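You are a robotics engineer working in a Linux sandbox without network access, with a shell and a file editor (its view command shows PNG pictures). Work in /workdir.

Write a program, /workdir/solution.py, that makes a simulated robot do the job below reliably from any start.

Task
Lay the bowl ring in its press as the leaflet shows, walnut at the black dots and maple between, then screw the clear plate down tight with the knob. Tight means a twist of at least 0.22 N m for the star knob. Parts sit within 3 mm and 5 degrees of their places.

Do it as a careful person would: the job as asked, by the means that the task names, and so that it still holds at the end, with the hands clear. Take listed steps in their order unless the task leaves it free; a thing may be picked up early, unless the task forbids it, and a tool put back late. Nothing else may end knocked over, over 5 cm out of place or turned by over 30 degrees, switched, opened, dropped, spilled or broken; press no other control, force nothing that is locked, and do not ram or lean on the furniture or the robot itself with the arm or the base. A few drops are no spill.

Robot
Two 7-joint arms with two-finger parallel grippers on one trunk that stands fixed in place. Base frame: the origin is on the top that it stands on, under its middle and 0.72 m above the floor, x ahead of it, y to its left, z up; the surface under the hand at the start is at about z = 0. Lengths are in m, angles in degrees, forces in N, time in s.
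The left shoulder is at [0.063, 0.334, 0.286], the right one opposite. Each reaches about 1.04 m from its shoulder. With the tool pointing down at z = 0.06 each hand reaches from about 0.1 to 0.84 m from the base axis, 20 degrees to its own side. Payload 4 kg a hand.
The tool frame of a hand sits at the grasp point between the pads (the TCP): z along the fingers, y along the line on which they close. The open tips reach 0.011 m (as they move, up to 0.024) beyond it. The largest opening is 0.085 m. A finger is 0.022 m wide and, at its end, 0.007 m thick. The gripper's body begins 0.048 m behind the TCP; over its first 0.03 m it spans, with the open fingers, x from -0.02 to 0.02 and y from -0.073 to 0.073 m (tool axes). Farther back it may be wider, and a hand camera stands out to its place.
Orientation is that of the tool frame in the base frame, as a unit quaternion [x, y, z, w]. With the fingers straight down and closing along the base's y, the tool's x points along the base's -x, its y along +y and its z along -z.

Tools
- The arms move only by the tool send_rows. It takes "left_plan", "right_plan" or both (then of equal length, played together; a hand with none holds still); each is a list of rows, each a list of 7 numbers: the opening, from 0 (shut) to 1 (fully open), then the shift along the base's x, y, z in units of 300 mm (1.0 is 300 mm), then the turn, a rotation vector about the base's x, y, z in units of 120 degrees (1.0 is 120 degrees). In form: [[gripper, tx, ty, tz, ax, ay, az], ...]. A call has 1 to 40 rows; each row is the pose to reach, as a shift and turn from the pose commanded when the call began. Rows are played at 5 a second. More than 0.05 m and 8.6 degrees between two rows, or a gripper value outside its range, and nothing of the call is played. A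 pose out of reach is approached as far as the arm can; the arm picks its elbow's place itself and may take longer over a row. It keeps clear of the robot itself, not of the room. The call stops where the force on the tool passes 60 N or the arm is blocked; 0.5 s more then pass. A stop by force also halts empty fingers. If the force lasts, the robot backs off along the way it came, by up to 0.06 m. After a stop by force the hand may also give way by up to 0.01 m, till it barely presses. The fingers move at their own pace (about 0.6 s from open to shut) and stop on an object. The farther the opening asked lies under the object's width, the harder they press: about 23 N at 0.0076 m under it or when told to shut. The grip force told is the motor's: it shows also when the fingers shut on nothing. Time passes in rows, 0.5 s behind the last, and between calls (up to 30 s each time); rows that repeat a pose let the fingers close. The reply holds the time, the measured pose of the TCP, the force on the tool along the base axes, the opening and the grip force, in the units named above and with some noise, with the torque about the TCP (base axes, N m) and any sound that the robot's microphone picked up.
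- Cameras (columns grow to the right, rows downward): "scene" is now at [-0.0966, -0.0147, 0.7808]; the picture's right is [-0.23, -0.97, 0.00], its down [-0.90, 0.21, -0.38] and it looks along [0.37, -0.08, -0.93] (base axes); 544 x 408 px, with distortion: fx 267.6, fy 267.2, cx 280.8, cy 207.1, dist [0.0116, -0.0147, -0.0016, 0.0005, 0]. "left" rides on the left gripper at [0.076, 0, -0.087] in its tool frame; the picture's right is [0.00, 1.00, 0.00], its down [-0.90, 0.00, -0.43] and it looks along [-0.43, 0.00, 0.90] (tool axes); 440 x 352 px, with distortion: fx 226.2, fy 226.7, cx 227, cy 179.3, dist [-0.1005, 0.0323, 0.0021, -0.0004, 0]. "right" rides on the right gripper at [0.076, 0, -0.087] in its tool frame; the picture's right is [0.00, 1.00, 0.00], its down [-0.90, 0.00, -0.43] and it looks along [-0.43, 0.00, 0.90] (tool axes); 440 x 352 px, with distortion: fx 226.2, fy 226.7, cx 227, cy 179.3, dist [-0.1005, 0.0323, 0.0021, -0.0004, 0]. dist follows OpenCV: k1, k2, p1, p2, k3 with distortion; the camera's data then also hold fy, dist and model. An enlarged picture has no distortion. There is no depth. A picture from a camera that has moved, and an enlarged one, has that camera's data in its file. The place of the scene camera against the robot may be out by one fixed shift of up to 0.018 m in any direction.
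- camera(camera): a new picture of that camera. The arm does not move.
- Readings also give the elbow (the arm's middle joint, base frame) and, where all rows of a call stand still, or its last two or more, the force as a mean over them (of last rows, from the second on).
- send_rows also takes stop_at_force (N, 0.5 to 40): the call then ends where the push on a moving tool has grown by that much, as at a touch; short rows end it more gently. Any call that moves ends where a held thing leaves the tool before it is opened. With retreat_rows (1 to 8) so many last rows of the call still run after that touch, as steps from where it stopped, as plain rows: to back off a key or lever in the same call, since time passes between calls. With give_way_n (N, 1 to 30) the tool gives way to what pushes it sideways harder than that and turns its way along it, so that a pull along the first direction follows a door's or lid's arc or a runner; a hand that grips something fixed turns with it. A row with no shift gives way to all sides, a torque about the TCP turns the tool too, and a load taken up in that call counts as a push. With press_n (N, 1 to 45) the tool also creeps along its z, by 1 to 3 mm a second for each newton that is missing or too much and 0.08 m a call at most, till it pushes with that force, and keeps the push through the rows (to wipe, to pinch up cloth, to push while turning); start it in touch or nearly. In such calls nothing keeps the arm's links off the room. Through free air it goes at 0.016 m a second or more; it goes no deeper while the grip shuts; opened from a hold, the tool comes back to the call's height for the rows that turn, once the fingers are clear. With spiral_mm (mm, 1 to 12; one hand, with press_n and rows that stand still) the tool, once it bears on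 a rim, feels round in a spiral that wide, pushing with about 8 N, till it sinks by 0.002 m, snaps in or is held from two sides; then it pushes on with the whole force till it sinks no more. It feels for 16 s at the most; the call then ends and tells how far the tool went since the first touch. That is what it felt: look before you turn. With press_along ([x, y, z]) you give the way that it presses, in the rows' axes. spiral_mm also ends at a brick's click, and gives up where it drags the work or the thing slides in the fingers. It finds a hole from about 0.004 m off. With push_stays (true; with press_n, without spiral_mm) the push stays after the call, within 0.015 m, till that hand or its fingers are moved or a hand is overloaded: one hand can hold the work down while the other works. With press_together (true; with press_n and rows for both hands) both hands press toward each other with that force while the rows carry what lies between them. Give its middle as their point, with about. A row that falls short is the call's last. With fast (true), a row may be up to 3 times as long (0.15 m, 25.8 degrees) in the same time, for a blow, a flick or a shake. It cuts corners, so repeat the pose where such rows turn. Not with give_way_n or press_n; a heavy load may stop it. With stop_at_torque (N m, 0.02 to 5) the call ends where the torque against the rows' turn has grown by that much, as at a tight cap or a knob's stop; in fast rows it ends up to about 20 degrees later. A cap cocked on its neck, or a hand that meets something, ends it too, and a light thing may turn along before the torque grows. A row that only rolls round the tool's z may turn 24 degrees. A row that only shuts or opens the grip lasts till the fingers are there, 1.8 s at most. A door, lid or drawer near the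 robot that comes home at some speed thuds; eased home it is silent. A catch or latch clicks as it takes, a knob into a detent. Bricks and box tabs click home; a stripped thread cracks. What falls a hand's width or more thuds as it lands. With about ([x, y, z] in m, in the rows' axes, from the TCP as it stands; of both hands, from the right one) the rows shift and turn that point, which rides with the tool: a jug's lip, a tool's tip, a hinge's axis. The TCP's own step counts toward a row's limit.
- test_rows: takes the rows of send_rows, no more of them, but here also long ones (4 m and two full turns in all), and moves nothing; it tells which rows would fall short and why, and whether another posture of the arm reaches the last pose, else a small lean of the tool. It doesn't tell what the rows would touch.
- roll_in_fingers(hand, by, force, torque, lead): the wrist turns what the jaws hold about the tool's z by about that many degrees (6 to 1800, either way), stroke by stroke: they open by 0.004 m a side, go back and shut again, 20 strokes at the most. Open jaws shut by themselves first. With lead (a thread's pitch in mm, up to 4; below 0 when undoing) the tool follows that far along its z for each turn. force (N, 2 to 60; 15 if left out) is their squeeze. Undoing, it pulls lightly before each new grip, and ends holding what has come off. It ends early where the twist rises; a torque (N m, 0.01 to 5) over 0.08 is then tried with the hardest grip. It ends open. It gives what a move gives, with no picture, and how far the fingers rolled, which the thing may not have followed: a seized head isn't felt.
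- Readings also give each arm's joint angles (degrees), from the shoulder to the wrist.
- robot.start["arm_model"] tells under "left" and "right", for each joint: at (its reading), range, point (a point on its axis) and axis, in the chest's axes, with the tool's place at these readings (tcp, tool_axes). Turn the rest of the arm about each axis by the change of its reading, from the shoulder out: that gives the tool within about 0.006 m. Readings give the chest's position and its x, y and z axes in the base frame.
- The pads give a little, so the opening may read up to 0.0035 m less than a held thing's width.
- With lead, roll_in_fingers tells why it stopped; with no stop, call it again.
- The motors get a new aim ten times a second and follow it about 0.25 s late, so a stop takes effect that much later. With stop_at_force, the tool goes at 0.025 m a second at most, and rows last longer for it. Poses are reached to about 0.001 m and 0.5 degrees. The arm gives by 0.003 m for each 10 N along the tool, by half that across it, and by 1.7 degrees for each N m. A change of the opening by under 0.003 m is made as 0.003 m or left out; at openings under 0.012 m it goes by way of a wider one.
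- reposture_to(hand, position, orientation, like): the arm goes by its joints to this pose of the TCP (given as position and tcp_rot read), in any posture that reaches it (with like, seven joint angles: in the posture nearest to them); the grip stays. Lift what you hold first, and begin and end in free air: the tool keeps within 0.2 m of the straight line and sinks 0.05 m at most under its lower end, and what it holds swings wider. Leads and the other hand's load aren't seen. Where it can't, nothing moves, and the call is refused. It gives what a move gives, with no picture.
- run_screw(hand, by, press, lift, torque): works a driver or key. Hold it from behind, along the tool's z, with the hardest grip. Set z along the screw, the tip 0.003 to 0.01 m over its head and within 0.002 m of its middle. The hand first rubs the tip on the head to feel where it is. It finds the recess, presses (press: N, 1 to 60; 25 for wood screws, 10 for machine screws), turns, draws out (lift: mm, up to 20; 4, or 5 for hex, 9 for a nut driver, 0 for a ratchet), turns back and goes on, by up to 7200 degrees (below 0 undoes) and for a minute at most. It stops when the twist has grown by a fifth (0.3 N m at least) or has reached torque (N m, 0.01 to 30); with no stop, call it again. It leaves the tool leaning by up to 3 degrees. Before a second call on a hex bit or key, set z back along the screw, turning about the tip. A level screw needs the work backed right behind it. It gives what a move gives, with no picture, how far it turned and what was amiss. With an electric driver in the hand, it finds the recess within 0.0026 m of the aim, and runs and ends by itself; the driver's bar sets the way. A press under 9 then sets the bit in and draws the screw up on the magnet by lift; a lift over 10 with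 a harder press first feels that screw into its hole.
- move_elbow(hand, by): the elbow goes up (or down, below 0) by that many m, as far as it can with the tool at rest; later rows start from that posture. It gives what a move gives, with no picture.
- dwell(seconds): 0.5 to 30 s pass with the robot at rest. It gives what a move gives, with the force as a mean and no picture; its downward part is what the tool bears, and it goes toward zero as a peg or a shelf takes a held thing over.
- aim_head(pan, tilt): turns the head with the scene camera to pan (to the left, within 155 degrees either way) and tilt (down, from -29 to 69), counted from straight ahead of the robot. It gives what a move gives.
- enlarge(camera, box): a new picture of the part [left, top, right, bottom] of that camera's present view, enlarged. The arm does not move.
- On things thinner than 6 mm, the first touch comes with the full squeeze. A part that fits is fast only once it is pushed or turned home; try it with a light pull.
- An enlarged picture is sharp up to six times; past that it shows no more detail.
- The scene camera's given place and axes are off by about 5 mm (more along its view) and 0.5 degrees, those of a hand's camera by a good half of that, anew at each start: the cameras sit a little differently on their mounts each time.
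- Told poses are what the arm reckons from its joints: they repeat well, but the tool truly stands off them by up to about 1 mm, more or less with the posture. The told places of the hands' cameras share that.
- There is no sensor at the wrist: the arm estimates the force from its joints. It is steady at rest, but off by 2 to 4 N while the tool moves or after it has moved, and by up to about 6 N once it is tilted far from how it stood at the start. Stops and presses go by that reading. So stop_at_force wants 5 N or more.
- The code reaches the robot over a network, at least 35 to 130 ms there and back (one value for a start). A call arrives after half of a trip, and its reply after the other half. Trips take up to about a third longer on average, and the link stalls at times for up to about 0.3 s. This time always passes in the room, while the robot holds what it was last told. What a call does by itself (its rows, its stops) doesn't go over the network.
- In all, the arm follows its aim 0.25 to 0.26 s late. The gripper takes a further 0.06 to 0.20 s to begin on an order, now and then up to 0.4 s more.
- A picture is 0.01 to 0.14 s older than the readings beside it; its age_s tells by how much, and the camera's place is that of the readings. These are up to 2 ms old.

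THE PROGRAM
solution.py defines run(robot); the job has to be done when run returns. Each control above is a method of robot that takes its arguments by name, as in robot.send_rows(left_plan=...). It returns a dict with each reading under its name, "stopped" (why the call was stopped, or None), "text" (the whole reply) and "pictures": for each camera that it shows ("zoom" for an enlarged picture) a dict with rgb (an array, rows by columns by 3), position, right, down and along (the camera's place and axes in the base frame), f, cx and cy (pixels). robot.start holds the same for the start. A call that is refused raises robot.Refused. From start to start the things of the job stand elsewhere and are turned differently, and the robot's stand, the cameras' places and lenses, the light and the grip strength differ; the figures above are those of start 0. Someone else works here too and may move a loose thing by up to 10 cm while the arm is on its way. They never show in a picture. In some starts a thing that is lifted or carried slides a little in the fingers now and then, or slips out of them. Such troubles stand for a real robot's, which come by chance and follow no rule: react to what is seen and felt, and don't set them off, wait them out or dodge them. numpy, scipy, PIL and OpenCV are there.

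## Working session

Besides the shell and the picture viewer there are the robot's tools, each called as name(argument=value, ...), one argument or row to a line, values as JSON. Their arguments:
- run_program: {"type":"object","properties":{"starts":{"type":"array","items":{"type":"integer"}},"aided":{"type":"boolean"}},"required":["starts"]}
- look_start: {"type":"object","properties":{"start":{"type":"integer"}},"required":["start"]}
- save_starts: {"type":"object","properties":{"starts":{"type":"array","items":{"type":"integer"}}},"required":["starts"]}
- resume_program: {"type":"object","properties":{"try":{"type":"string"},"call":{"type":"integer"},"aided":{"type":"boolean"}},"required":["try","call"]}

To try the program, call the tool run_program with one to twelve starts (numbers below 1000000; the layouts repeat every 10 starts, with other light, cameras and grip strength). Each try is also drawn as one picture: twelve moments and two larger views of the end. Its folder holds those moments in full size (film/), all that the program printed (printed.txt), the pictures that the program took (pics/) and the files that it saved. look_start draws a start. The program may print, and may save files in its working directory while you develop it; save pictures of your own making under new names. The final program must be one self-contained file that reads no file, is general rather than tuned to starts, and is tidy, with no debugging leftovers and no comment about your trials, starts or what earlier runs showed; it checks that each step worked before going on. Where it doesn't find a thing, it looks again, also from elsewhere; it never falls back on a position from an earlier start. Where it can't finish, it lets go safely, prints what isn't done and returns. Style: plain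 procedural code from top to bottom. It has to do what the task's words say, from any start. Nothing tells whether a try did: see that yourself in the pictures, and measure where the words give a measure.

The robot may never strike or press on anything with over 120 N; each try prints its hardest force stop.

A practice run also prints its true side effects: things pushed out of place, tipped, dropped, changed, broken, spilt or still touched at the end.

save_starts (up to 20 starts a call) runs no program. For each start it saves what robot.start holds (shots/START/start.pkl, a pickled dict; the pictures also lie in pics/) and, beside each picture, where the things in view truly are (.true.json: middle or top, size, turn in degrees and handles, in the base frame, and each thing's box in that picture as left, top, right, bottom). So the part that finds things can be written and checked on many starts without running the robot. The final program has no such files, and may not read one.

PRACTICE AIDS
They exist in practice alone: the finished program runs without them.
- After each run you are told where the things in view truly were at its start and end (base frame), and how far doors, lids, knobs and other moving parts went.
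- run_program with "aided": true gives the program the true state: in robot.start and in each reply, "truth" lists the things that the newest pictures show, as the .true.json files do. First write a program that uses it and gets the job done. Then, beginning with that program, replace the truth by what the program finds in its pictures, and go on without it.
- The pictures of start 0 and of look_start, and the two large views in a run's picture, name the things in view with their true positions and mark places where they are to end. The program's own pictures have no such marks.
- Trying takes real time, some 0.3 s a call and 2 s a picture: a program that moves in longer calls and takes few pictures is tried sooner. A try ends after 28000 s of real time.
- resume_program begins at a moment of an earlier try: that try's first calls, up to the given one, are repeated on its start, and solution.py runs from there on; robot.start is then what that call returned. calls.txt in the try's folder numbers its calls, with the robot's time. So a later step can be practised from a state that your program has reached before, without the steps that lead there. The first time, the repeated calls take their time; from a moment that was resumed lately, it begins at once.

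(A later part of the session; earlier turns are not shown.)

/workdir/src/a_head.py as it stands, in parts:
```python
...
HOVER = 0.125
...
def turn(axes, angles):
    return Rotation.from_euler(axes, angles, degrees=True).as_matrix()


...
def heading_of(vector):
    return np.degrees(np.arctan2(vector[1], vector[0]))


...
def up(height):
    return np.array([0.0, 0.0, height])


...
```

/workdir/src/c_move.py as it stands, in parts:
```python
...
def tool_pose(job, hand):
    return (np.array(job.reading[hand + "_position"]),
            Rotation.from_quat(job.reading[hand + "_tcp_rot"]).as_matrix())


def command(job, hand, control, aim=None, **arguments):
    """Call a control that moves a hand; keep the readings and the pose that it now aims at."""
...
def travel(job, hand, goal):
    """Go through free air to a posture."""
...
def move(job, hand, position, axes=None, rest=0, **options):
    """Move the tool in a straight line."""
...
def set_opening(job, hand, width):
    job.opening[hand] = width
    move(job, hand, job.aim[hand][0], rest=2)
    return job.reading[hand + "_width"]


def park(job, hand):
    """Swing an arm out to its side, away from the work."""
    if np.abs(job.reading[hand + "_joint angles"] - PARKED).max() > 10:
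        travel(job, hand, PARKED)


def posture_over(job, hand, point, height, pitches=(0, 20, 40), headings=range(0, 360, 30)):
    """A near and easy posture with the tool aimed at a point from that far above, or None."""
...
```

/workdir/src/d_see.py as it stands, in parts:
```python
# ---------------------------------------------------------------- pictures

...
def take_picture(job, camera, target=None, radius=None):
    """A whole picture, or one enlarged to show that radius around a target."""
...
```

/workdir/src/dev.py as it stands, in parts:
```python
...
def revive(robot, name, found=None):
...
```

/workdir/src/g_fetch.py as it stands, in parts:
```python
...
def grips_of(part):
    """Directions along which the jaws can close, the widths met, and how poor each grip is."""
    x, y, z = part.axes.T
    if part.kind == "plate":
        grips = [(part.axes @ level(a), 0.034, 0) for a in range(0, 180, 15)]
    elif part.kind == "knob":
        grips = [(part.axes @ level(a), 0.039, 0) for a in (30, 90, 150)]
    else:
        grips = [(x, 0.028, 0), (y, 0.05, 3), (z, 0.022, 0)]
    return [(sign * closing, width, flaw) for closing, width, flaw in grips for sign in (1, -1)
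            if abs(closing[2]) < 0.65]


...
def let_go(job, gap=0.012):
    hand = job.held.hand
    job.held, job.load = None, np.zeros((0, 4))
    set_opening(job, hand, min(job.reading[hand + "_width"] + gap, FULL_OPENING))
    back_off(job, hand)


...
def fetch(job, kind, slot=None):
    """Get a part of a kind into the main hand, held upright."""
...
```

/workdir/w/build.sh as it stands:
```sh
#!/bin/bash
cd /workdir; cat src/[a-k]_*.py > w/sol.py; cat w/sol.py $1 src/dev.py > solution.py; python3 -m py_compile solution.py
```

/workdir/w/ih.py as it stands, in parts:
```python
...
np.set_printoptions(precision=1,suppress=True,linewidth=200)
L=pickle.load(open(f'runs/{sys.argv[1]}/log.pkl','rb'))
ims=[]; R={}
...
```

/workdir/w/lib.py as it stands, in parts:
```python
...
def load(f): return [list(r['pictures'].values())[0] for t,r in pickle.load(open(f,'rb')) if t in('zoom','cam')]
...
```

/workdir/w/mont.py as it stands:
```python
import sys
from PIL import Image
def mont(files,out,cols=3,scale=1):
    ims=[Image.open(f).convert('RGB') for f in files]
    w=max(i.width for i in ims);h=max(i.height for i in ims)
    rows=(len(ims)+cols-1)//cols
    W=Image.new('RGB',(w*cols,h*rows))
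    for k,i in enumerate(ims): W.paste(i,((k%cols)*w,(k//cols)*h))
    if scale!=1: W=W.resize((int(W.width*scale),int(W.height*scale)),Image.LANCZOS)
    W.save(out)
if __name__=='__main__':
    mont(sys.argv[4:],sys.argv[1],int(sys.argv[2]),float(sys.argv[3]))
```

```bash
cd /workdir && ls runs/017_start5/pics | tail -30 | tr '\n' ' '; python3 w/mont.py w/a.png 3 1 runs/017_start5/pics/499_zoom.png runs/017_start5/pics/496_zoom.png runs/017_start5/pics/493_zoom.png; awk '/#582 /{f=1} f' runs/017_start5/printed.txt | grep -v "#" | cut -c1-200 | head -70
```

```text
967_zoom.json 967_zoom.png 968_zoom.json 968_zoom.png 972_left.json 972_left.png 973_zoom.json 973_zoom.png 976_left.json 976_left.png 977_zoom.json 977_zoom.png 980_left.json 980_left.png 981_zoom.json 981_zoom.png 984_left.json 984_left.png 988_left.json 988_left.png 989_zoom.json 989_zoom.png 992_left.json 992_left.png 993_zoom.json 993_zoom.png 998_left.json 998_left.png 999_zoom.json 999_zoom.png    set aside at [ 0.39  -0.04   0.016] [0. 0. 1.]
grasp knob right 0 [ 0.57  0.82 -0.  ] 0.039 True 0.3
   look right knob [('knob', array([ 0.391, -0.041]))]
   located [ 0.3891 -0.0399  0.0165] -64.7 [0. 0. 1.] 0.79
   set aside at [ 0.39  -0.06   0.016] [0. 0. 1.]
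TROUBLE stopped in row 4 (right hand): the held thing left the tool; the commanded pose is now the measured one
   look scene knob [('knob', array([ 0.395, -0.047]))]
   located [ 0.3933 -0.0466  0.0165] -53.5 [0. 0. 1.] 0.51
grasp knob right 0 [ 0.99  0.11 -0.  ] 0.039 True 0.6
   look right knob [('knob', array([ 0.388, -0.044]))]
   located [ 0.3888 -0.0414  0.0165] -38.9 [0. 0. 1.] 0.72
TROUBLE stopped in row 3 (right hand): the held thing left the tool; the commanded pose is now the measured one
   look scene knob [('knob', array([ 0.39, -0.04]))]
   located [ 0.386  -0.0404  0.0165] -51.6 [0. 0. 1.] 0.46
grasp knob right 0 [-0.37 -0.93 -0.  ] 0.039 True 0.5
   look right knob [('knob', array([ 0.382, -0.034]))]
   located [ 0.3839 -0.0346  0.0165] -63.6 [0. 0. 1.] 0.75
TROUBLE the knob did not come along
   look scene knob [('knob', array([ 0.396, -0.037]))]
   look left walnut []
   look left walnut []
   look left walnut []
   look left knob [('knob', array([ 0.389, -0.032]))]
   look left knob [('knob', array([ 0.38 , -0.022]))]
   look left knob [('knob', array([ 0.389, -0.024]))]
   look left maple [('maple', array([-0.094, -0.395]))]
   located [-0.0982 -0.4021  0.011 ] -90.0 [0. 0. 1.] 0.26
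   look left walnut [('walnut', array([0.094, 0.17 ]))]
   located [0.0881 0.164  0.011 ] -114.4 [0. 0. 1.] 0.4
   look left knob [('knob', array([ 0.388, -0.032]))]
   look left knob [('knob', array([ 0.394, -0.023]))]
   located [ 0.3883 -0.0298  0.0165] -87.1 [0. 0. 1.] 0.58
grasp knob right 0 [ 0.89 -0.46 -0.  ] 0.039 True 0.5
   look right knob [('knob', array([ 0.386, -0.035]))]
   located [ 0.3842 -0.0344  0.0165] -64.5 [0. 0. 1.] 0.5
   set aside at [ 0.37  -0.02   0.017] [0. 0. 1.]
grasp knob right 0 [0.81 0.58 0.  ] 0.039 True 0.5
   look right knob [('knob', array([ 0.37 , -0.021]))]
TROUBLE the knob is no longer there
   look scene knob [('knob', array([ 0.376, -0.023]))]
   look left walnut []
   look left walnut []
   look left walnut []
   look left walnut []
   look left knob [('knob', array([ 0.359, -0.013]))]
   look left knob [('knob', array([ 0.369, -0.017]))]
   look left knob [('knob', array([ 0.371, -0.013]))]
   look left knob [('knob', array([ 0.378, -0.005]))]
   look left maple [('maple', array([-0.096, -0.395]))]
   located [-0.0985 -0.4005  0.011 ] -89.7 [0. 0. 1.] 0.26
   look left walnut [('walnut', array([0.091, 0.167]))]
   located [0.0871 0.1648 0.011 ] -114.4 [0. 0. 1.] 0.41
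   look left walnut [('walnut', array([0.296, 0.299]))]
   located [0.3012 0.2818 0.011 ] -149.9 [0. 0. 1.] 0.28
   look left knob [('knob', array([ 0.368, -0.018]))]
   look left knob [('knob', array([ 0.376, -0.006]))]
TROUBLE no loose knob is in sight
   look scene knob [('knob', array([ 0.376, -0.023]))]
   look left walnut []
   look left walnut []
   look left knob [('knob', array([ 0.358, -0.013]))]
   look left knob [('knob', array([ 0.369, -0.017]))]
   look left knob [('knob', array([ 0.37 , -0.013]))]
   look left knob [('knob', array([ 0.378, -0.009]))]
   look left maple [('maple', array([-0.096, -0.395]))]
   located [-0.0981 -0.3949  0.011 ] -90.0 [0. 0. 1.] 0.26
   look left walnut [('walnut', array([0.091, 0.166]))]
   located [0.0867 0.1637 0.011 ] -114.1 [0. 0. 1.] 0.4
   look left knob [('knob', array([ 0.368, -0.018]))]
   look left knob [('knob', array([ 0.376, -0.006]))]Traceback (most recent call last):
  File "/workdir/w/mont.py", line 12, in <module>
    mont(sys.argv[4:],sys.argv[1],int(sys.argv[2]),float(sys.argv[3]))
    ~~~~^^^^^^^^^^^^^^^^^^^^^^^^^^^^^^^^^^^^^^^^^^^^^^^^^^^^^^^^^^^^^^
  File "/workdir/w/mont.py", line 4, in mont
    ims=[Image.open(f).convert('RGB') for f in files]
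         ~~~~~~~~~~^^^
    fp = builtins.open(filename, "rb")
FileNotFoundError: [Errno 2] No such file or directory: 'runs/017_start5/pics/499_zoom.png'
```

View /workdir/w/a.png

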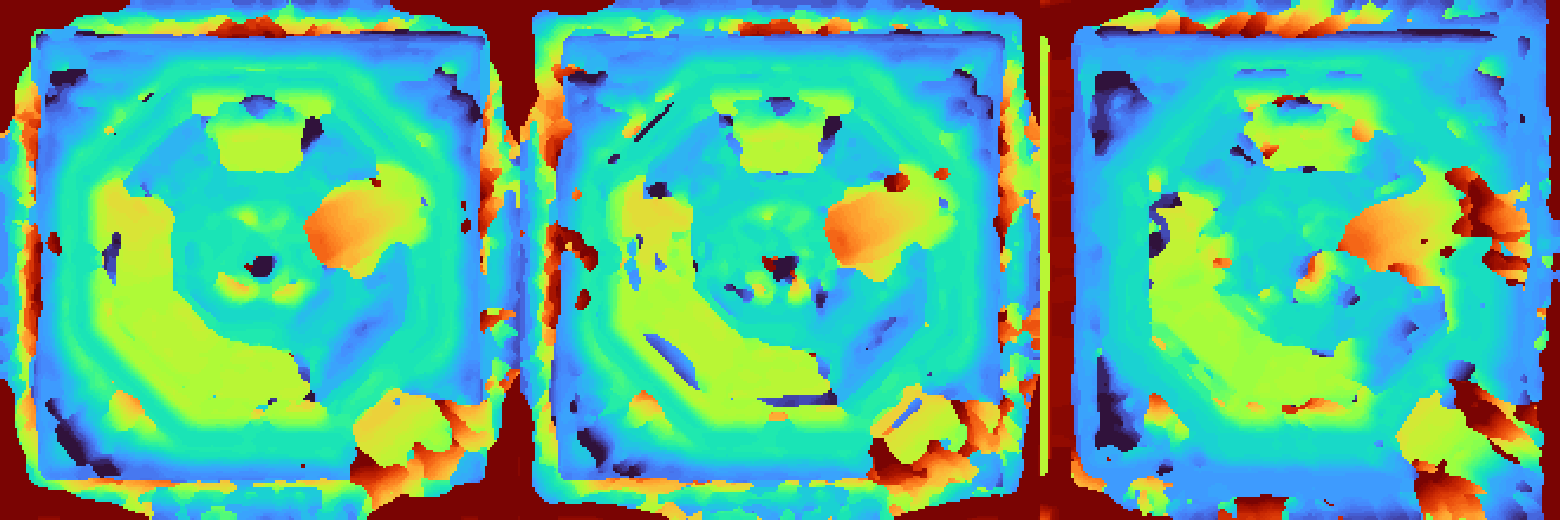

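```bash
cd /workdir && cat > w/lp.py <<'E'
import sys,pickle,cv2,numpy as np
# lp.py run cols scale idx...
L=pickle.load(open(f'runs/{sys.argv[1]}/log.pkl','rb'))
cols=int(sys.argv[2]); sc=float(sys.argv[3]); ims=[]
for i in map(int,sys.argv[4:]):
    for k,p in L[i][2]['pictures'].items():
        im=cv2.resize(p['rgb'],(int(440*sc),int(352*sc)),interpolation=cv2.INTER_AREA if sc<1 else cv2.INTER_CUBIC)
        im=(255*(im/255)**0.8).astype(np.uint8); cv2.putText(im,str(i),(5,25),0,0.8,(255,255,0),2); ims.append(im)
while len(ims)%cols: ims.append(ims[0]*0)
cv2.imwrite('w/a.png',np.vstack([np.hstack(ims[k:k+cols]) for k in range(0,len(ims),cols)])[...,::-1])
E
grep -n -B3 -A3 "no longer there" runs/017_start5/printed.txt | cut -c1-200 | tail -12; python3 w/lp.py 017_start5 3 1.1 493 496 499 490 488 512
```

```text
624:TROUBLE the plate is no longer there
625-   #439 repos 923.5s l [0.0596, 0.6917, 0.2677] [-0.2, 0.1, 0.5] 0.0473 0.0 [-87, 9, 3, 103, 0, 67, 1]
626-   #440 camera 
627-   #441 enlarge 
--
993-   #720 repos 1364.2s r [0.3701, -0.02, 0.1246] [-1.8, -1.2, -0.1] 0.0516 0.0 [43, 30, -2, 103, 1, 46, 79]
994-   #721 enlarge 
995-   look right knob [('knob', array([ 0.37 , -0.021]))]
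996:TROUBLE the knob is no longer there
997-   #722 repos 1368.7s r [0.4419, -0.3481, 0.2619] [-2.0, 1.2, 0.4] 0.0516 0.0 [-36, 17, -43, 99, 13, 67, 47]
998-   #723 repos 1371.9s r [0.0593, -0.692, 0.2684] [-2.4, -0.9, 2.5] 0.0516 0.1 [-86, 9, 5, 103, -1, 67, 1]
999-   #724 camera 
```

View /workdir/w/a.png

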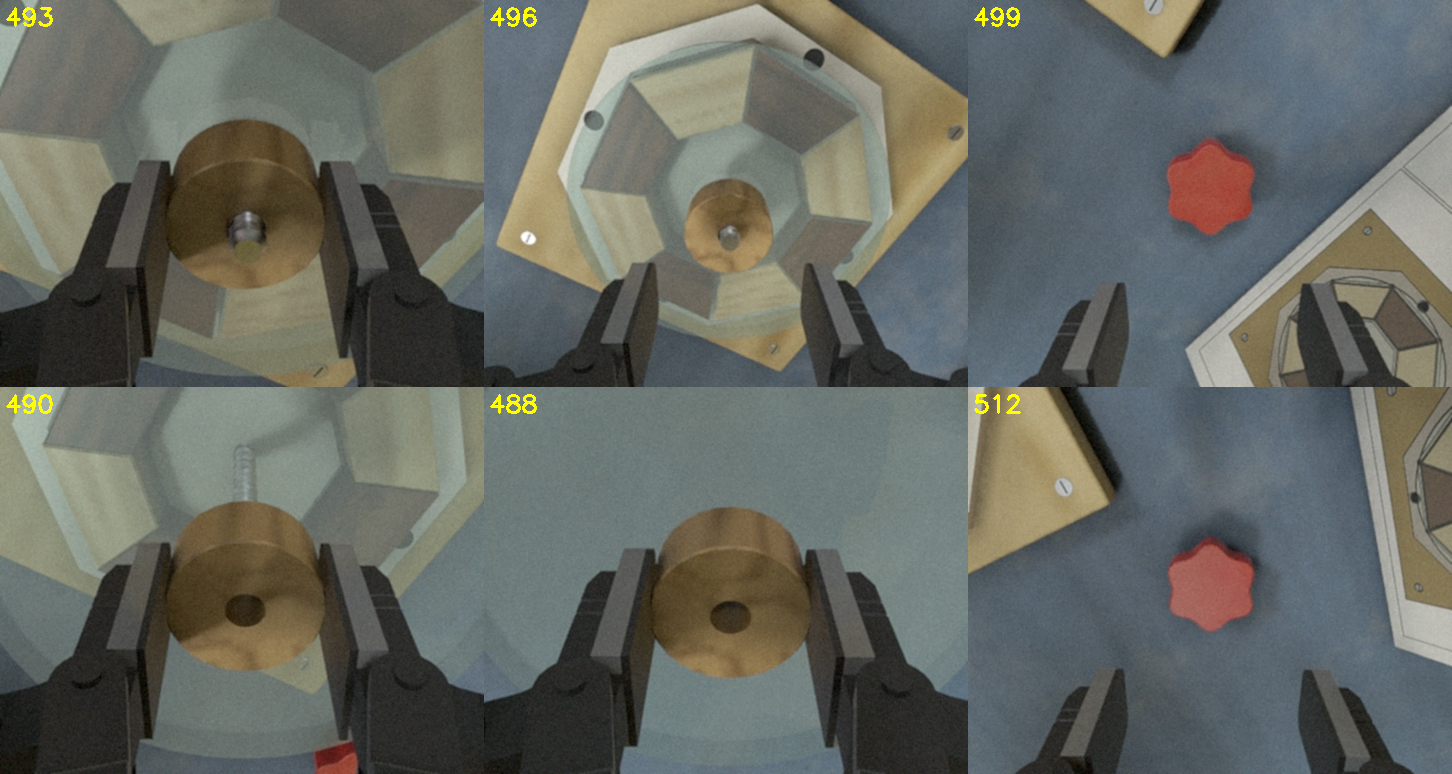

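```bash
cd /workdir && awk '/#582 /{f=1} f' runs/017_start5/printed.txt | cut -c1-200 | sed -n 14,60p; grep -n -B1 "look left knob\|look right knob" runs/017_start5/printed.txt | grep "#" | awk '{print $2}' | tr -d '#' | tr '\n' ' '
```

```text
   #591 send_ 1141.9s r [0.3892, -0.0399, 0.0581] [-2.3, -2.0, 1.1] 0.0525 0.0 [41, 37, 0, 106, 0, 36, 104]
   #592 send_ 1143.5s r [0.3889, -0.0399, 0.0329] [-3.2, -1.5, 0.3] 0.0525 0.1 [41, 40, 0, 107, 0, 32, 104]
   #593 send_ 1144.9s r [0.3889, -0.0399, 0.0328] [-3.2, -1.6, 0.5] 0.0429 31.2 [41, 40, 0, 107, 0, 32, 104]
   #594 send_ 1146.4s r [0.3888, -0.0397, 0.1258] [-3.6, -1.6, -0.6] 0.0429 30.5 [41, 29, 0, 103, 0, 46, 104]
   #595 camera 
   set aside at [ 0.39  -0.06   0.016] [0. 0. 1.]
   #596 repos 1147.8s r [0.3901, -0.0604, 0.1225] [-3.3, -0.2, 1.1] 0.0429 31.0 [39, 28, 0, 106, 0, 45, 106]
   #597 send_ 1149.4s r [0.3902, -0.0603, 0.0528] [-3.0, -0.7, 2.0] 0.0304 0.0 [38, 36, 0, 109, 0, 33, 105] stopped in row 4 (right hand): the held thing left the tool; the commanded pose is now the m
TROUBLE stopped in row 4 (right hand): the held thing left the tool; the commanded pose is now the measured one
   #598 send_ 1150.8s r [0.3902, -0.0603, 0.0528] [-3.0, -0.8, 2.3] 0.0423 0.0 [38, 36, 0, 109, 0, 33, 105]
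   #599 send_ 1152.1s r [0.3898, -0.0603, 0.1249] [-1.8, -3.5, 0.8] 0.0423 0.0 [37, 28, -1, 105, 1, 45, 105]
   #600 repos 1154.2s r [0.453, -0.2301, 0.1384] [-1.8, -1.4, 0.6] 0.0423 0.1 [8, 25, -7, 108, 4, 45, 83]
   #601 repos 1158.5s r [0.2072, -0.6889, 0.1296] [-1.4, -2.9, 0.1] 0.0423 0.0 [-71, 24, -5, 112, 2, 42, 33]
   #602 repos 1160.9s r [0.0596, -0.6929, 0.2684] [-1.1, -2.2, 0.5] 0.0423 0.1 [-86, 9, 4, 103, -1, 67, 1]
   #603 camera 
   #604 enlarge 
   look scene knob [('knob', array([ 0.395, -0.047]))]
   located [ 0.3933 -0.0466  0.0165] -53.5 [0. 0. 1.] 0.51
grasp knob right 0 [ 0.99  0.11 -0.  ] 0.039 True 0.6
   #605 send_ 1162.7s r [0.0601, -0.6928, 0.2681] [-1.1, -2.2, 0.4] 0.0525 0.0 [-86, 9, 4, 103, 0, 67, 1]
   #606 repos 1165.5s r [0.2241, -0.2836, 0.2123] [-2.4, -0.6, 1.6] 0.0525 0.1 [-43, -18, -42, 135, -14, 59, 11]
   #607 repos 1169.9s r [0.3936, -0.0463, 0.1247] [-1.3, -2.3, 1.6] 0.0525 0.2 [39, 30, -1, 103, 1, 46, 55]
   #608 enlarge 
   look right knob [('knob', array([ 0.388, -0.044]))]
   located [ 0.3888 -0.0414  0.0165] -38.9 [0. 0. 1.] 0.72
   #609 send_ 1171.4s r [0.3885, -0.0415, 0.0578] [-1.4, -1.3, 2.2] 0.0525 0.2 [37, 37, -5, 107, 5, 36, 65]
   #610 send_ 1173.0s r [0.3888, -0.0414, 0.0328] [-2.1, -0.5, 1.2] 0.0525 0.1 [37, 40, -5, 107, 6, 32, 64]
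   #611 send_ 1174.6s r [0.39, -0.04, 0.0371] [-3.3, -1.6, 9.5] 0.0299 26.7 [37, 39, -5, 107, 6, 32, 64]
   #612 send_ 1175.6s r [0.389, -0.0409, 0.0704] [-2.3, -1.1, -0.9] 0.0296 0.1 [36, 35, -6, 106, 5, 37, 64] stopped in row 3 (right hand): the held thing left the tool; the commanded pose is now the m
TROUBLE stopped in row 3 (right hand): the held thing left the tool; the commanded pose is now the measured one
   #613 send_ 1176.9s r [0.3891, -0.041, 0.0703] [-2.6, -1.1, -1.0] 0.0415 0.1 [36, 35, -6, 106, 5, 37, 64]
   #614 send_ 1178.1s r [0.3889, -0.0412, 0.1253] [-1.9, -2.4, -2.5] 0.0415 0.0 [35, 30, -7, 103, 5, 46, 65]
   #615 repos 1180.7s r [0.3236, -0.3258, 0.2945] [-0.2, -0.7, 1.3] 0.0415 0.0 [1, -4, 0, 113, 0, 71, 61]
   #616 repos 1185.1s r [0.0597, -0.6922, 0.2678] [-1.0, -2.2, 0.5] 0.0415 0.1 [-87, 10, 3, 103, 0, 67, 1]
   #617 camera 
   #618 enlarge 
   look scene knob [('knob', array([ 0.39, -0.04]))]
   located [ 0.386  -0.0404  0.0165] -51.6 [0. 0. 1.] 0.46
grasp knob right 0 [-0.37 -0.93 -0.  ] 0.039 True 0.5
   #619 send_ 1186.8s r [0.0596, -0.6921, 0.2676] [-1.0, -2.1, 0.6] 0.0528 0.1 [-87, 10, 3, 103, 0, 67, 1]
   #620 repos 1190.4s r [0.3278, -0.6129, 0.2365] [-1.3, -4.1, 0.3] 0.0528 0.1 [-58, 16, -14, 101, 4, 62, -54]
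   #621 repos 1195.8s r [0.3856, -0.04, 0.1248] [-1.0, -1.8, 1.2] 0.0528 0.2 [41, 29, 0, 103, 0, 46, -63]
   #622 enlarge 
   look right knob [('knob', array([ 0.382, -0.034]))]
   located [ 0.3839 -0.0346  0.0165] -63.6 [0. 0. 1.] 0.75
   #623 send_ 1197.3s r [0.3838, -0.0351, 0.0588] [-0.8, -1.5, 1.9] 0.0528 0.1 [44, 36, 3, 107, -3, 35, -72]
   #624 send_ 1198.9s r [0.3834, -0.0347, 0.0325] [-1.8, -1.6, 2.2] 0.0528 0.1 [44, 39, 2, 108, -3, 32, -72]
499 512 525 538 551 564 577 590 608 622 655 659 667 696 700 708 721 747 751 755 763 793 797 833 837 841 849 878 882 919 923 927 935 966 970 1007 1011 1015 1023 1053 1057 1094 1098 1102 1110 1139 1143 1179 1183 1187 1195 1225 1229 1264 1268 1272 1280 1310 1314 
```

```bash
cd /workdir && python3 - <<'E'
import pickle
L=pickle.load(open('runs/017_start5/log.pkl','rb'))
last=None
for i,(n,kw,r) in enumerate(L):
    for t in r.get('truth') or []:
        if t['name']=='star knob':
            k=(tuple(t['centre']),t['tilt'],tuple(t['size']),tuple(t['foot_top_z']))
            if k!=last: print(i,n,t['centre'],t['size'],t['yaw'],t['tilt'],t['foot_top_z'])
            last=k
E
```

```text
0 start [0.454, 0.02, 0.012] [0.043, 0.043, 0.023] 125.0 0 [0.0, 0.023]
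502 send_rows [0.453, 0.019, 0.012] [0.043, 0.043, 0.023] 125.0 0 [0.0, 0.023]
503 send_rows [0.453, 0.019, 0.104] [0.043, 0.043, 0.023] 125.0 0 [0.092, 0.116]
505 reposture_to [0.429, 0.0, 0.102] [0.043, 0.043, 0.023] 125.0 0 [0.09, 0.113]
506 send_rows [0.43, 0.0, 0.031] [0.043, 0.043, 0.023] 125.0 0 [0.019, 0.042]
507 send_rows [0.429, 0.001, 0.012] [0.043, 0.043, 0.023] 125.0 0 [0.0, 0.023]
516 send_rows [0.429, 0.0, 0.104] [0.043, 0.043, 0.023] 125.0 0 [0.092, 0.116]
518 reposture_to [0.43, 0.001, 0.102] [0.043, 0.043, 0.023] 125.0 0 [0.09, 0.113]
519 send_rows [0.43, 0.0, 0.031] [0.043, 0.043, 0.023] 125.0 0 [0.02, 0.043]
520 send_rows [0.43, 0.001, 0.012] [0.043, 0.043, 0.023] 125.0 0 [0.0, 0.023]
528 send_rows [0.429, 0.0, 0.012] [0.043, 0.043, 0.023] 125.0 1 [0.0, 0.023]
529 send_rows [0.429, 0.0, 0.105] [0.043, 0.043, 0.023] 125.0 1 [0.093, 0.117]
530 camera [0.429, 0.0, 0.105] [0.043, 0.043, 0.023] 125.0 1 [0.093, 0.116]
531 reposture_to [0.43, 0.0, 0.102] [0.043, 0.043, 0.023] 165.0 0 [0.09, 0.114]
532 send_rows [0.43, 0.0, 0.031] [0.043, 0.043, 0.023] 165.0 0 [0.019, 0.043]
533 send_rows [0.43, 0.0, 0.012] [0.043, 0.043, 0.023] 165.0 0 [0.0, 0.023]
541 send_rows [0.43, -0.001, 0.012] [0.043, 0.043, 0.023] 165.0 0 [0.0, 0.023]
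542 send_rows [0.43, -0.001, 0.104] [0.043, 0.043, 0.023] 165.0 0 [0.092, 0.116]
544 reposture_to [0.411, -0.001, 0.102] [0.043, 0.043, 0.023] 165.0 0 [0.09, 0.114]
545 send_rows [0.411, -0.001, 0.031] [0.043, 0.043, 0.023] 165.0 0 [0.019, 0.043]
546 send_rows [0.411, 0.0, 0.012] [0.043, 0.043, 0.023] 165.0 0 [0.0, 0.023]
554 send_rows [0.411, -0.001, 0.012] [0.043, 0.043, 0.023] 165.0 0 [0.0, 0.023]
555 send_rows [0.411, -0.001, 0.105] [0.043, 0.043, 0.023] 165.0 0 [0.093, 0.116]
557 reposture_to [0.411, -0.02, 0.102] [0.043, 0.043, 0.023] 165.0 0 [0.09, 0.113]
558 send_rows [0.41, -0.02, 0.031] [0.043, 0.043, 0.023] 165.0 0 [0.02, 0.043]
559 send_rows [0.411, -0.02, 0.012] [0.043, 0.043, 0.023] 165.0 0 [0.0, 0.023]
567 send_rows [0.409, -0.02, 0.012] [0.043, 0.043, 0.023] 165.0 0 [0.0, 0.023]
568 send_rows [0.41, -0.02, 0.105] [0.043, 0.043, 0.023] 165.0 0 [0.093, 0.117]
570 reposture_to [0.39, -0.04, 0.102] [0.043, 0.043, 0.023] 165.0 0 [0.09, 0.113]
571 send_rows [0.389, -0.04, 0.031] [0.043, 0.043, 0.023] 165.0 0 [0.02, 0.043]
572 send_rows [0.39, -0.04, 0.012] [0.043, 0.043, 0.023] 165.0 0 [0.0, 0.023]
580 send_rows [0.389, -0.04, 0.012] [0.043, 0.043, 0.023] 165.0 0 [0.0, 0.023]
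581 send_rows [0.389, -0.04, 0.104] [0.043, 0.043, 0.023] 165.0 0 [0.093, 0.116]
583 reposture_to [0.39, -0.04, 0.101] [0.043, 0.043, 0.023] -155.0 0 [0.09, 0.113]
584 send_rows [0.39, -0.04, 0.031] [0.043, 0.043, 0.023] -155.0 0 [0.019, 0.042]
585 send_rows [0.39, -0.04, 0.012] [0.043, 0.043, 0.023] -155.0 0 [0.0, 0.023]
593 send_rows [0.389, -0.04, 0.012] [0.043, 0.043, 0.023] -155.0 0 [0.0, 0.023]
594 send_rows [0.389, -0.04, 0.105] [0.043, 0.043, 0.023] -155.0 0 [0.093, 0.116]
596 reposture_to [0.39, -0.061, 0.101] [0.043, 0.043, 0.023] -155.0 0 [0.09, 0.113]
597 send_rows [0.386, -0.041, 0.015] [0.043, 0.043, 0.023] 160.0 38 [-0.012, 0.041]
611 send_rows [0.389, -0.039, 0.018] [0.043, 0.043, 0.023] 146.0 57 [-0.013, 0.05]
612 send_rows [0.382, -0.036, 0.015] [0.043, 0.043, 0.023] 149.0 38 [-0.012, 0.041]
625 send_rows [0.385, -0.035, 0.021] [0.043, 0.043, 0.023] 147.0 90 [-0.006, 0.047]
711 send_rows [0.381, -0.034, 0.021] [0.043, 0.043, 0.023] 144.0 90 [-0.005, 0.047]
712 send_rows [0.381, -0.035, 0.114] [0.043, 0.043, 0.023] 144.0 90 [0.088, 0.14]
714 reposture_to [0.368, -0.022, 0.111] [0.043, 0.043, 0.023] -176.0 90 [0.085, 0.137]
715 send_rows [0.368, -0.022, 0.04] [0.043, 0.043, 0.023] -176.0 90 [0.014, 0.067]
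716 send_rows [0.368, -0.022, 0.021] [0.043, 0.043, 0.023] -176.0 90 [-0.005, 0.047]
717 send_rows [0.368, -0.022, 0.021] [0.043, 0.043, 0.023] -176.0 90 [-0.006, 0.047]
```

```bash
cd /workdir && python3 w/lp.py 017_start5 4 0.9 604 608 622 655 659 667 696 700 708 721 747 751
```

```text
(no output)
```

View /workdir/w/a.png

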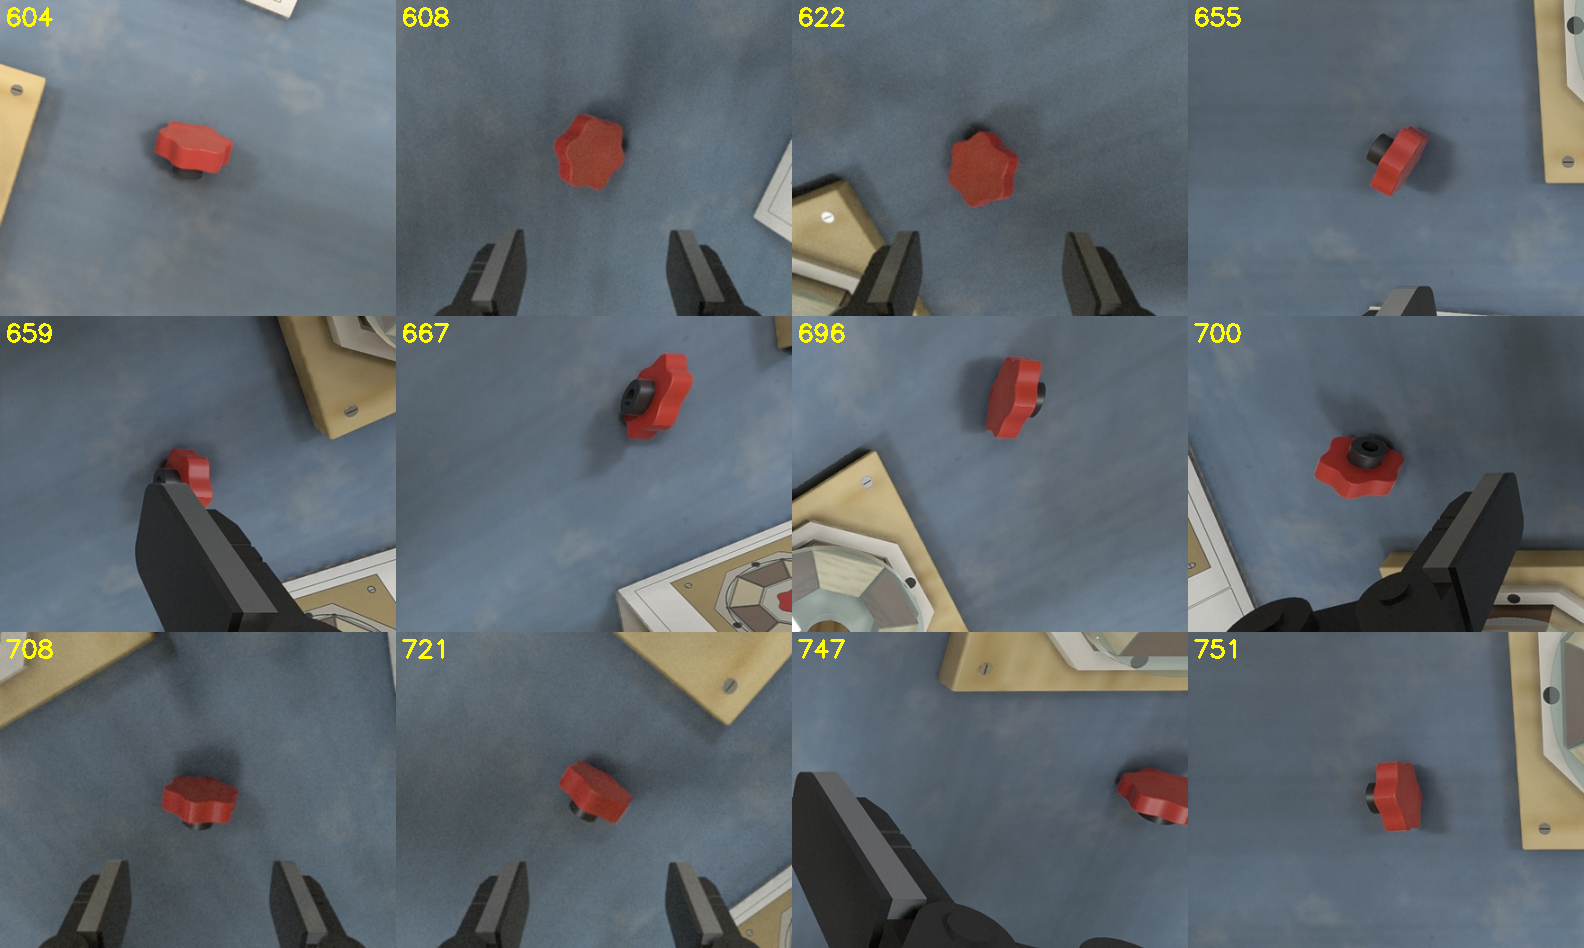

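```bash
cd /workdir && sed -i 's/grips = \[(part.axes @ level(a), 0.039, 0) for a in (30, 90, 150)\]/grips = [(part.axes @ level(a), 0.043, 0) for a in (30, 90, 150)]/' src/g_fetch.py && cat > src/x5.py <<'E'


def inhand(job):
    p, a = job.aim[job.main]
    return take_picture(job, job.main, p + 0.023 * a[:, 2], 0.045)

def knob(job):
    hand = job.main
    fetch(job, "knob"); inhand(job)
    travel(job, hand, posture_over(job, hand, job.press, HOVER, [0])); inhand(job)
    move(job, hand, job.press + up(HOVER))
    move(job, hand, job.press + up(0.095), stop_at_force=6); inhand(job)
    for k in range(4):
        r = command(job, hand, "roll_in_fingers", by=1800, force=15, torque=0.3, lead=1.25)
        print(r['text'])
        print([t for t in r.get('truth') or [] if 'knob' in t['name']])
        inhand(job)
        if r['stopped'] or 'twist' in r['text']: break
    let_go(job, 0.02); take_picture(job, hand, job.press + up(0.03), 0.09)

def run(robot):
    job = revive(robot, '017_start5')
    job.laid = set(range(8)); job.plate_on = True
    job.seen = [SimpleNamespace(kind='knob', position=np.array([0.4533, 0.0189, 0.0165]), axes=turn('Z', 5), clutter=np.zeros((0, 3)))]
    knob(job)
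    park(job, job.main); take_picture(job, "scene", job.press, 0.12)
E
w/build.sh src/x5.py
```

```text
(no output)
```

resume_program(
  try="017_start5",
  call=495,
  aided=true,
)

```text
start 5: the program ran to its end; ended at 1215 s after 26 calls; force stops 0; side effects: none; picture: runs/018_start5/film.png
truly, at the start (base frame, m): walnut segment middle [0.454, 0.139, 0.011], turned 50.0 degrees; maple segment middle [0.16, -0.042, 0.011], turned -91.0 degrees; walnut segment middle [0.446, -0.12, 0.011], turned -165.0 degrees; maple segment middle [0.135, 0.232, 0.011], turned 1.0 degrees; walnut segment middle [0.319, 0.309, 0.011], turned 18.0 degrees; maple segment middle [0.109, -0.115, 0.011], turned -87.0 degrees; walnut segment middle [0.357, 0.035, 0.011], turned 149.0 degrees; maple segment middle [0.154, 0.165, 0.011], turned -129.0 degrees; press plate middle [0.356, 0.444, 0.014], turned 109.0 degrees; star knob middle [0.454, 0.02, 0.012], turned 125.0 degrees; bowl ring leaflet middle [0.622, 0.121, 0.133], turned -96.0 degrees; long walnut strip middle [0.57, 0.65, 0.011], turned -22.0 degrees
truly, at the end (base frame, m): walnut segment middle [0.36, 0.15, 0.029], turned -90.0 degrees; maple segment middle [0.275, 0.115, 0.029], turned 135.0 degrees; walnut segment middle [0.261, 0.15, 0.029], turned 90.0 degrees; maple segment middle [0.275, 0.186, 0.029], turned 45.0 degrees; walnut segment middle [0.311, 0.2, 0.029], turned 0.0 degrees; maple segment middle [0.346, 0.115, 0.029], turned -135.0 degrees; walnut segment middle [0.309, 0.1, 0.029], turned 180.0 degrees; maple segment middle [0.345, 0.186, 0.029], turned -45.0 degrees; press plate middle [0.31, 0.149, 0.054], turned 42.0 degrees; star knob middle [0.31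, 0.15, 0.08], turned -115.0 degrees
.1035]
right_tcp_rot: [-0.421, 0.907, 0.005, -0.002]
right_ft_force: [-2.5, -2.3, 0.7]
right_mean force: [-2.47, -2.37, 0.67]
right_wrist_torque: [0.34, -0.46, -0.09]
right_width: 0.0635
right_grip_force: 0.1
right_joint angles: [82.5, 46.2, 36.7, 84.0, -30.7, 59.8, -168.9]
right_elbow: [0.107, -0.027, 0.5739]
chest position: [-0.0001, -0.0001, 0.2859]
chest axes: [[1.0, 0.0, 0.0], [0.0, 1.0, 0.0], [0.0, 0.0, 1.0]]
head pan, tilt: [19.6, 64.4]
fingers rolled: 750.0
strokes: 5
[{'name': 'star knob', 'centre': [0.31, 0.15, 0.08], 'size': [0.043, 0.043, 0.023], 'yaw': 170.0, 'tilt': 0, 'foot_top_z': [0.069, 0.092]}]
   #17 enlarge 
   #18 roll_ 1200.2s r [0.3097, 0.15, 0.1022] [-2.0, -0.6, 0.1] 0.0635 0.1 [63, 42, 1, 83, -2, 54, -58] fingers rolled: 276.0 strokes: 4 stopped: the twist at the wrist rose to the torque asked for [0.08, -0.34, 0.03]
time_s: 1200.2
left_position: [0.06, 0.6921, 0.2677]
left_tcp_rot: [0.708, 0.706, -0.002, 0.001]
left_ft_force: [-1.6, -0.1, 0.7]
left_mean force: [-1.53, 0.0, 0.56]
left_wrist_torque: [0.07, -0.27, 0.19]
left_width: 0.0476
left_grip_force: 0.0
left_joint angles: [-87.5, 10.0, 3.2, 103.0, -0.5, 67.2, 1.0]
left_elbow: [0.0581, 0.4041, 0.7]
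right_position: [0.3097, 0.15, 0.1022]
right_tcp_rot: [1.0, 0.022, -0.004, -0.003]
right_ft_force: [-2.0, -0.6, 0.1]
right_mean force: [-2.15, -0.63, -0.02]
right_wrist_torque: [0.08, -0.34, 0.03]
right_width: 0.0635
right_grip_force: 0.1
right_joint angles: [63.0, 42.7, 1.7, 83.0, -2.1, 54.4, -58.0]
right_elbow: [0.1942, -0.078, 0.595]
chest position: [-0.0001, -0.0001, 0.2859]
chest axes: [[1.0, 0.0, 0.0], [0.0, 1.0, 0.0], [0.0, 0.0, 1.0]]
head pan, tilt: [19.6, 64.4]
fingers rolled: 276.0
strokes: 4
stopped: the twist at the wrist rose to the torque asked for
[{'name': 'star knob', 'centre': [0.31, 0.15, 0.08], 'size': [0.043, 0.043, 0.023], 'yaw': -115.0, 'tilt': 0, 'foot_top_z': [0.068, 0.091]}]
   #19 enlarge 
   #20 send_ 1201.8s r [0.3097, 0.15, 0.1021] [-1.8, -0.6, 0.0] 0.0835 0.0 [63, 42, 1, 83, -2, 54, -58]
   #21 send_ 1202.8s r [0.3098, 0.1496, 0.1255] [-3.0, -2.3, 0.5] 0.0835 0.0 [63, 40, 1, 81, -2, 57, -58]
   #22 enlarge 
   #23 repos 1204.6s r [0.3004, 0.0299, 0.2961] [-2.7, -0.7, -1.4] 0.0835 0.0 [43, 18, -16, 86, 5, 75, -40]
   #24 repos 1211.0s r [0.2102, -0.3993, 0.2288] [-1.8, -2.3, 0.2] 0.0835 0.2 [-83, -20, -38, 133, -14, 64, -51]
   #25 repos 1214.5s r [0.0593, -0.6925, 0.2672] [-0.9, -0.6, 1.9] 0.0835 0.2 [-89, 10, 1, 103, 0, 66, 0]
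   #26 enlarge 
real 240
```

```bash
cd /workdir && grep -v "^left_\|^right_\|^chest\|^head\|^time" runs/018_start5/printed.txt | cut -c1-300; python3 w/lp.py 018_start5 4 0.9 $(grep enlarge runs/018_start5/printed.txt | awk '{print $1}' | tr -d '#'); cat runs/018_start5/calls.txt | tail -30 | cut -c1-200
```

```text
grasp knob right 0 [-0.09  1.    0.  ] 0.043 True 0.3
   #1 send_ 1016.5s r [0.3102, 0.1497, 0.1247] [-1.5, -2.2, -1.1] 0.0557 0.1 [61, 41, -2, 81, 1, 57, 56]
   #2 repos 1021.7s r [0.4529, 0.0191, 0.1249] [-2.5, -1.0, 1.9] 0.0557 0.1 [39, 39, -3, 85, 2, 55, 141]
   #3 enlarge 
   look right knob [('knob', array([0.456, 0.019]))]
   located [0.4532 0.0188 0.0165] -84.9 [0. 0. 1.] 0.8
   #4 send_ 1023.3s r [0.4533, 0.0194, 0.0586] [-3.3, -0.7, 1.4] 0.056 0.1 [39, 45, -2, 88, 2, 46, 142]
   #5 send_ 1024.9s r [0.453, 0.0188, 0.0322] [-1.9, -1.4, 2.5] 0.0557 0.0 [39, 47, -2, 89, 2, 43, 141]
   #6 send_ 1026.8s r [0.453, 0.0189, 0.0324] [-1.8, -1.4, 2.5] 0.0429 30.5 [39, 47, -2, 89, 2, 43, 141]
   #7 send_ 1028.5s r [0.4526, 0.019, 0.1253] [0.2, -0.5, 0.2] 0.0429 30.6 [39, 39, -2, 85, 1, 55, 142]
   #8 enlarge 
   #9 repos 1030.3s r [0.3101, 0.1496, 0.1256] [-0.8, -2.3, -1.0] 0.0429 30.4 [60, 40, -2, 81, 1, 57, 146]
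   #10 enlarge 
   #11 send_ 1031.1s r [0.3102, 0.1494, 0.1251] [-0.7, -2.5, -1.1] 0.0429 30.4 [60, 40, -2, 81, 1, 57, 146]
   #12 send_ 1032.8s r [0.3094, 0.1493, 0.1074] [-1.2, -0.2, 0.2] 0.0429 30.3 [60, 42, -2, 83, 2, 54, 145] stopped in row 2 (right hand): the force on the tool changed by as much as was asked; the commanded pose now lies on the row's line, as far along as the tool got
   #13 enlarge 
   #14 roll_ 1099.0s r [0.3105, 0.1499, 0.105] [-3.6, -1.4, 0.5] 0.0635 0.1 [80, 45, 33, 83, -28, 59, -140] fingers rolled: 1030.0 strokes: 6 [0.21, -0.57, -0.06]
fingers rolled: 1030.0
strokes: 6
[{'name': 'star knob', 'centre': [0.31, 0.15, 0.083], 'size': [0.043, 0.043, 0.023], 'yaw': -160.0, 'tilt': 0, 'foot_top_z': [0.072, 0.095]}]
   #15 enlarge 
   #16 roll_ 1160.0s r [0.3102, 0.1499, 0.1035] [-2.5, -2.3, 0.7] 0.0635 0.1 [82, 46, 36, 84, -30, 59, -168] fingers rolled: 750.0 strokes: 5 [0.34, -0.46, -0.09]
fingers rolled: 750.0
strokes: 5
[{'name': 'star knob', 'centre': [0.31, 0.15, 0.08], 'size': [0.043, 0.043, 0.023], 'yaw': 170.0, 'tilt': 0, 'foot_top_z': [0.069, 0.092]}]
   #17 enlarge 
   #18 roll_ 1200.2s r [0.3097, 0.15, 0.1022] [-2.0, -0.6, 0.1] 0.0635 0.1 [63, 42, 1, 83, -2, 54, -58] fingers rolled: 276.0 strokes: 4 stopped: the twist at the wrist rose to the torque asked for [0.08, -0.34, 0.03]
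fingers rolled: 276.0
strokes: 4
stopped: the twist at the wrist rose to the torque asked for
[{'name': 'star knob', 'centre': [0.31, 0.15, 0.08], 'size': [0.043, 0.043, 0.023], 'yaw': -115.0, 'tilt': 0, 'foot_top_z': [0.068, 0.091]}]
   #19 enlarge 
   #20 send_ 1201.8s r [0.3097, 0.15, 0.1021] [-1.8, -0.6, 0.0] 0.0835 0.0 [63, 42, 1, 83, -2, 54, -58]
   #21 send_ 1202.8s r [0.3098, 0.1496, 0.1255] [-3.0, -2.3, 0.5] 0.0835 0.0 [63, 40, 1, 81, -2, 57, -58]
   #22 enlarge 
   #23 repos 1204.6s r [0.3004, 0.0299, 0.2961] [-2.7, -0.7, -1.4] 0.0835 0.0 [43, 18, -16, 86, 5, 75, -40]
   #24 repos 1211.0s r [0.2102, -0.3993, 0.2288] [-1.8, -2.3, 0.2] 0.0835 0.2 [-83, -20, -38, 133, -14, 64, -51]
   #25 repos 1214.5s r [0.0593, -0.6925, 0.2672] [-0.9, -0.6, 1.9] 0.0835 0.2 [-89, 10, 1, 103, 0, 66, 0]
   #26 enlarge 
real 240
492 1012.1 s send_rows
493 1012.2 s enlarge
494 1013.6 s send_rows
495 1014.7 s send_rows
496 1016.5 s send_rows
497 1021.7 s reposture_to
498 1021.8 s enlarge
499 1023.3 s send_rows
500 1024.9 s send_rows
501 1026.8 s send_rows
502 1028.5 s send_rows
503 1028.6 s enlarge
504 1030.3 s reposture_to
505 1030.4 s enlarge
506 1031.1 s send_rows
507 1032.8 s send_rows
508 1032.9 s enlarge
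509 1099.0 s roll_in_fingers
510 1099.0 s enlarge
511 1160.0 s roll_in_fingers
512 1160.1 s enlarge
513 1200.2 s roll_in_fingers
514 1200.2 s enlarge
515 1201.8 s send_rows
516 1202.8 s send_rows
517 1202.8 s enlarge
518 1204.6 s reposture_to
519 1211.0 s reposture_to
520 1214.5 s reposture_to
521 1214.5 s enlarge
```

View /workdir/w/a.png

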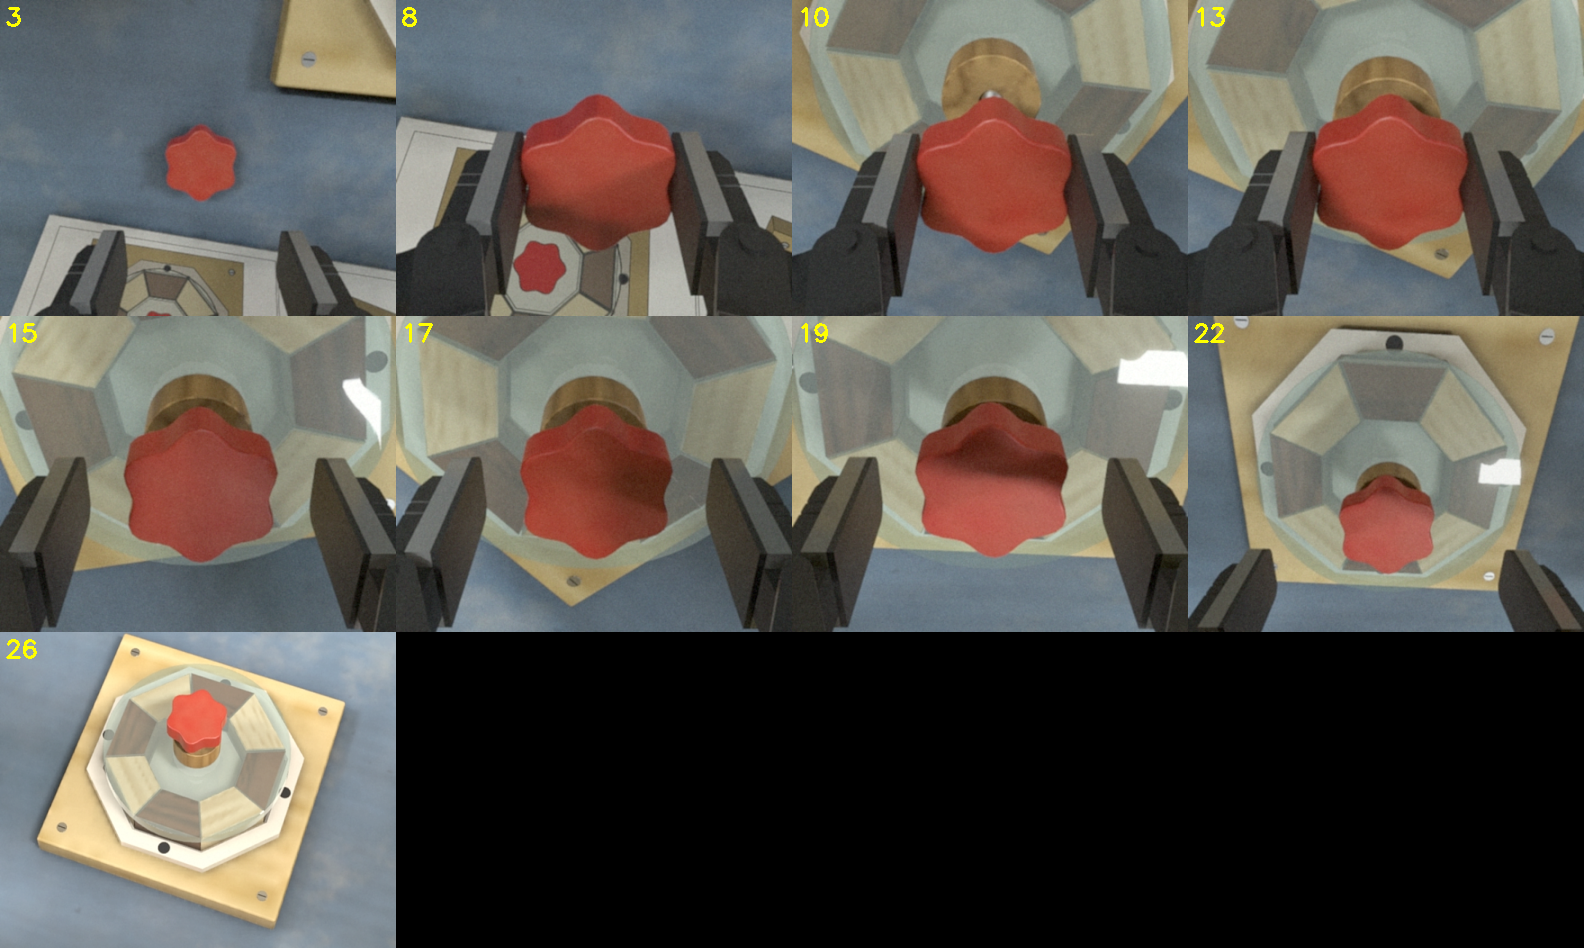

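```bash
cd /workdir && cat > src/x6.py <<'E'


def run(robot):
    job = revive(robot, '017_start5')
    job.laid = set(range(8)); job.plate_on = True
    hand = job.main
    def show(tag):
        r = command(job, hand, "dwell", aim=job.aim[hand], seconds=0.5)
        t = [t for t in robot.camera(camera=hand).get('truth') or [] if 'knob' in t['name']]
        print('>>', tag, r[hand + '_wrist_torque'], round(heading_of(tool_pose(job, hand)[1][:, 0]), 2), t and (t[0]['yaw'], t[0]['foot_top_z']), r['text'].split('\n')[-1][:100])
    show('open')
    set_opening(job, hand, 0.0); show('shut'); show('shut')
    p, a = job.aim[hand]
    for d in (0.5, 1, 1.5, 2, 3, 4, 6, 8, 10, 13, 16, 20):
        move(job, hand, p, turn('Z', -d) @ a); show(d)
    for d in (19, 18, 17, 16, 14):
        move(job, hand, p, turn('Z', -d) @ a); show(d)
    set_opening(job, hand, 0.06); show('open')
E
w/build.sh src/x6.py
```

```text
(no output)
```

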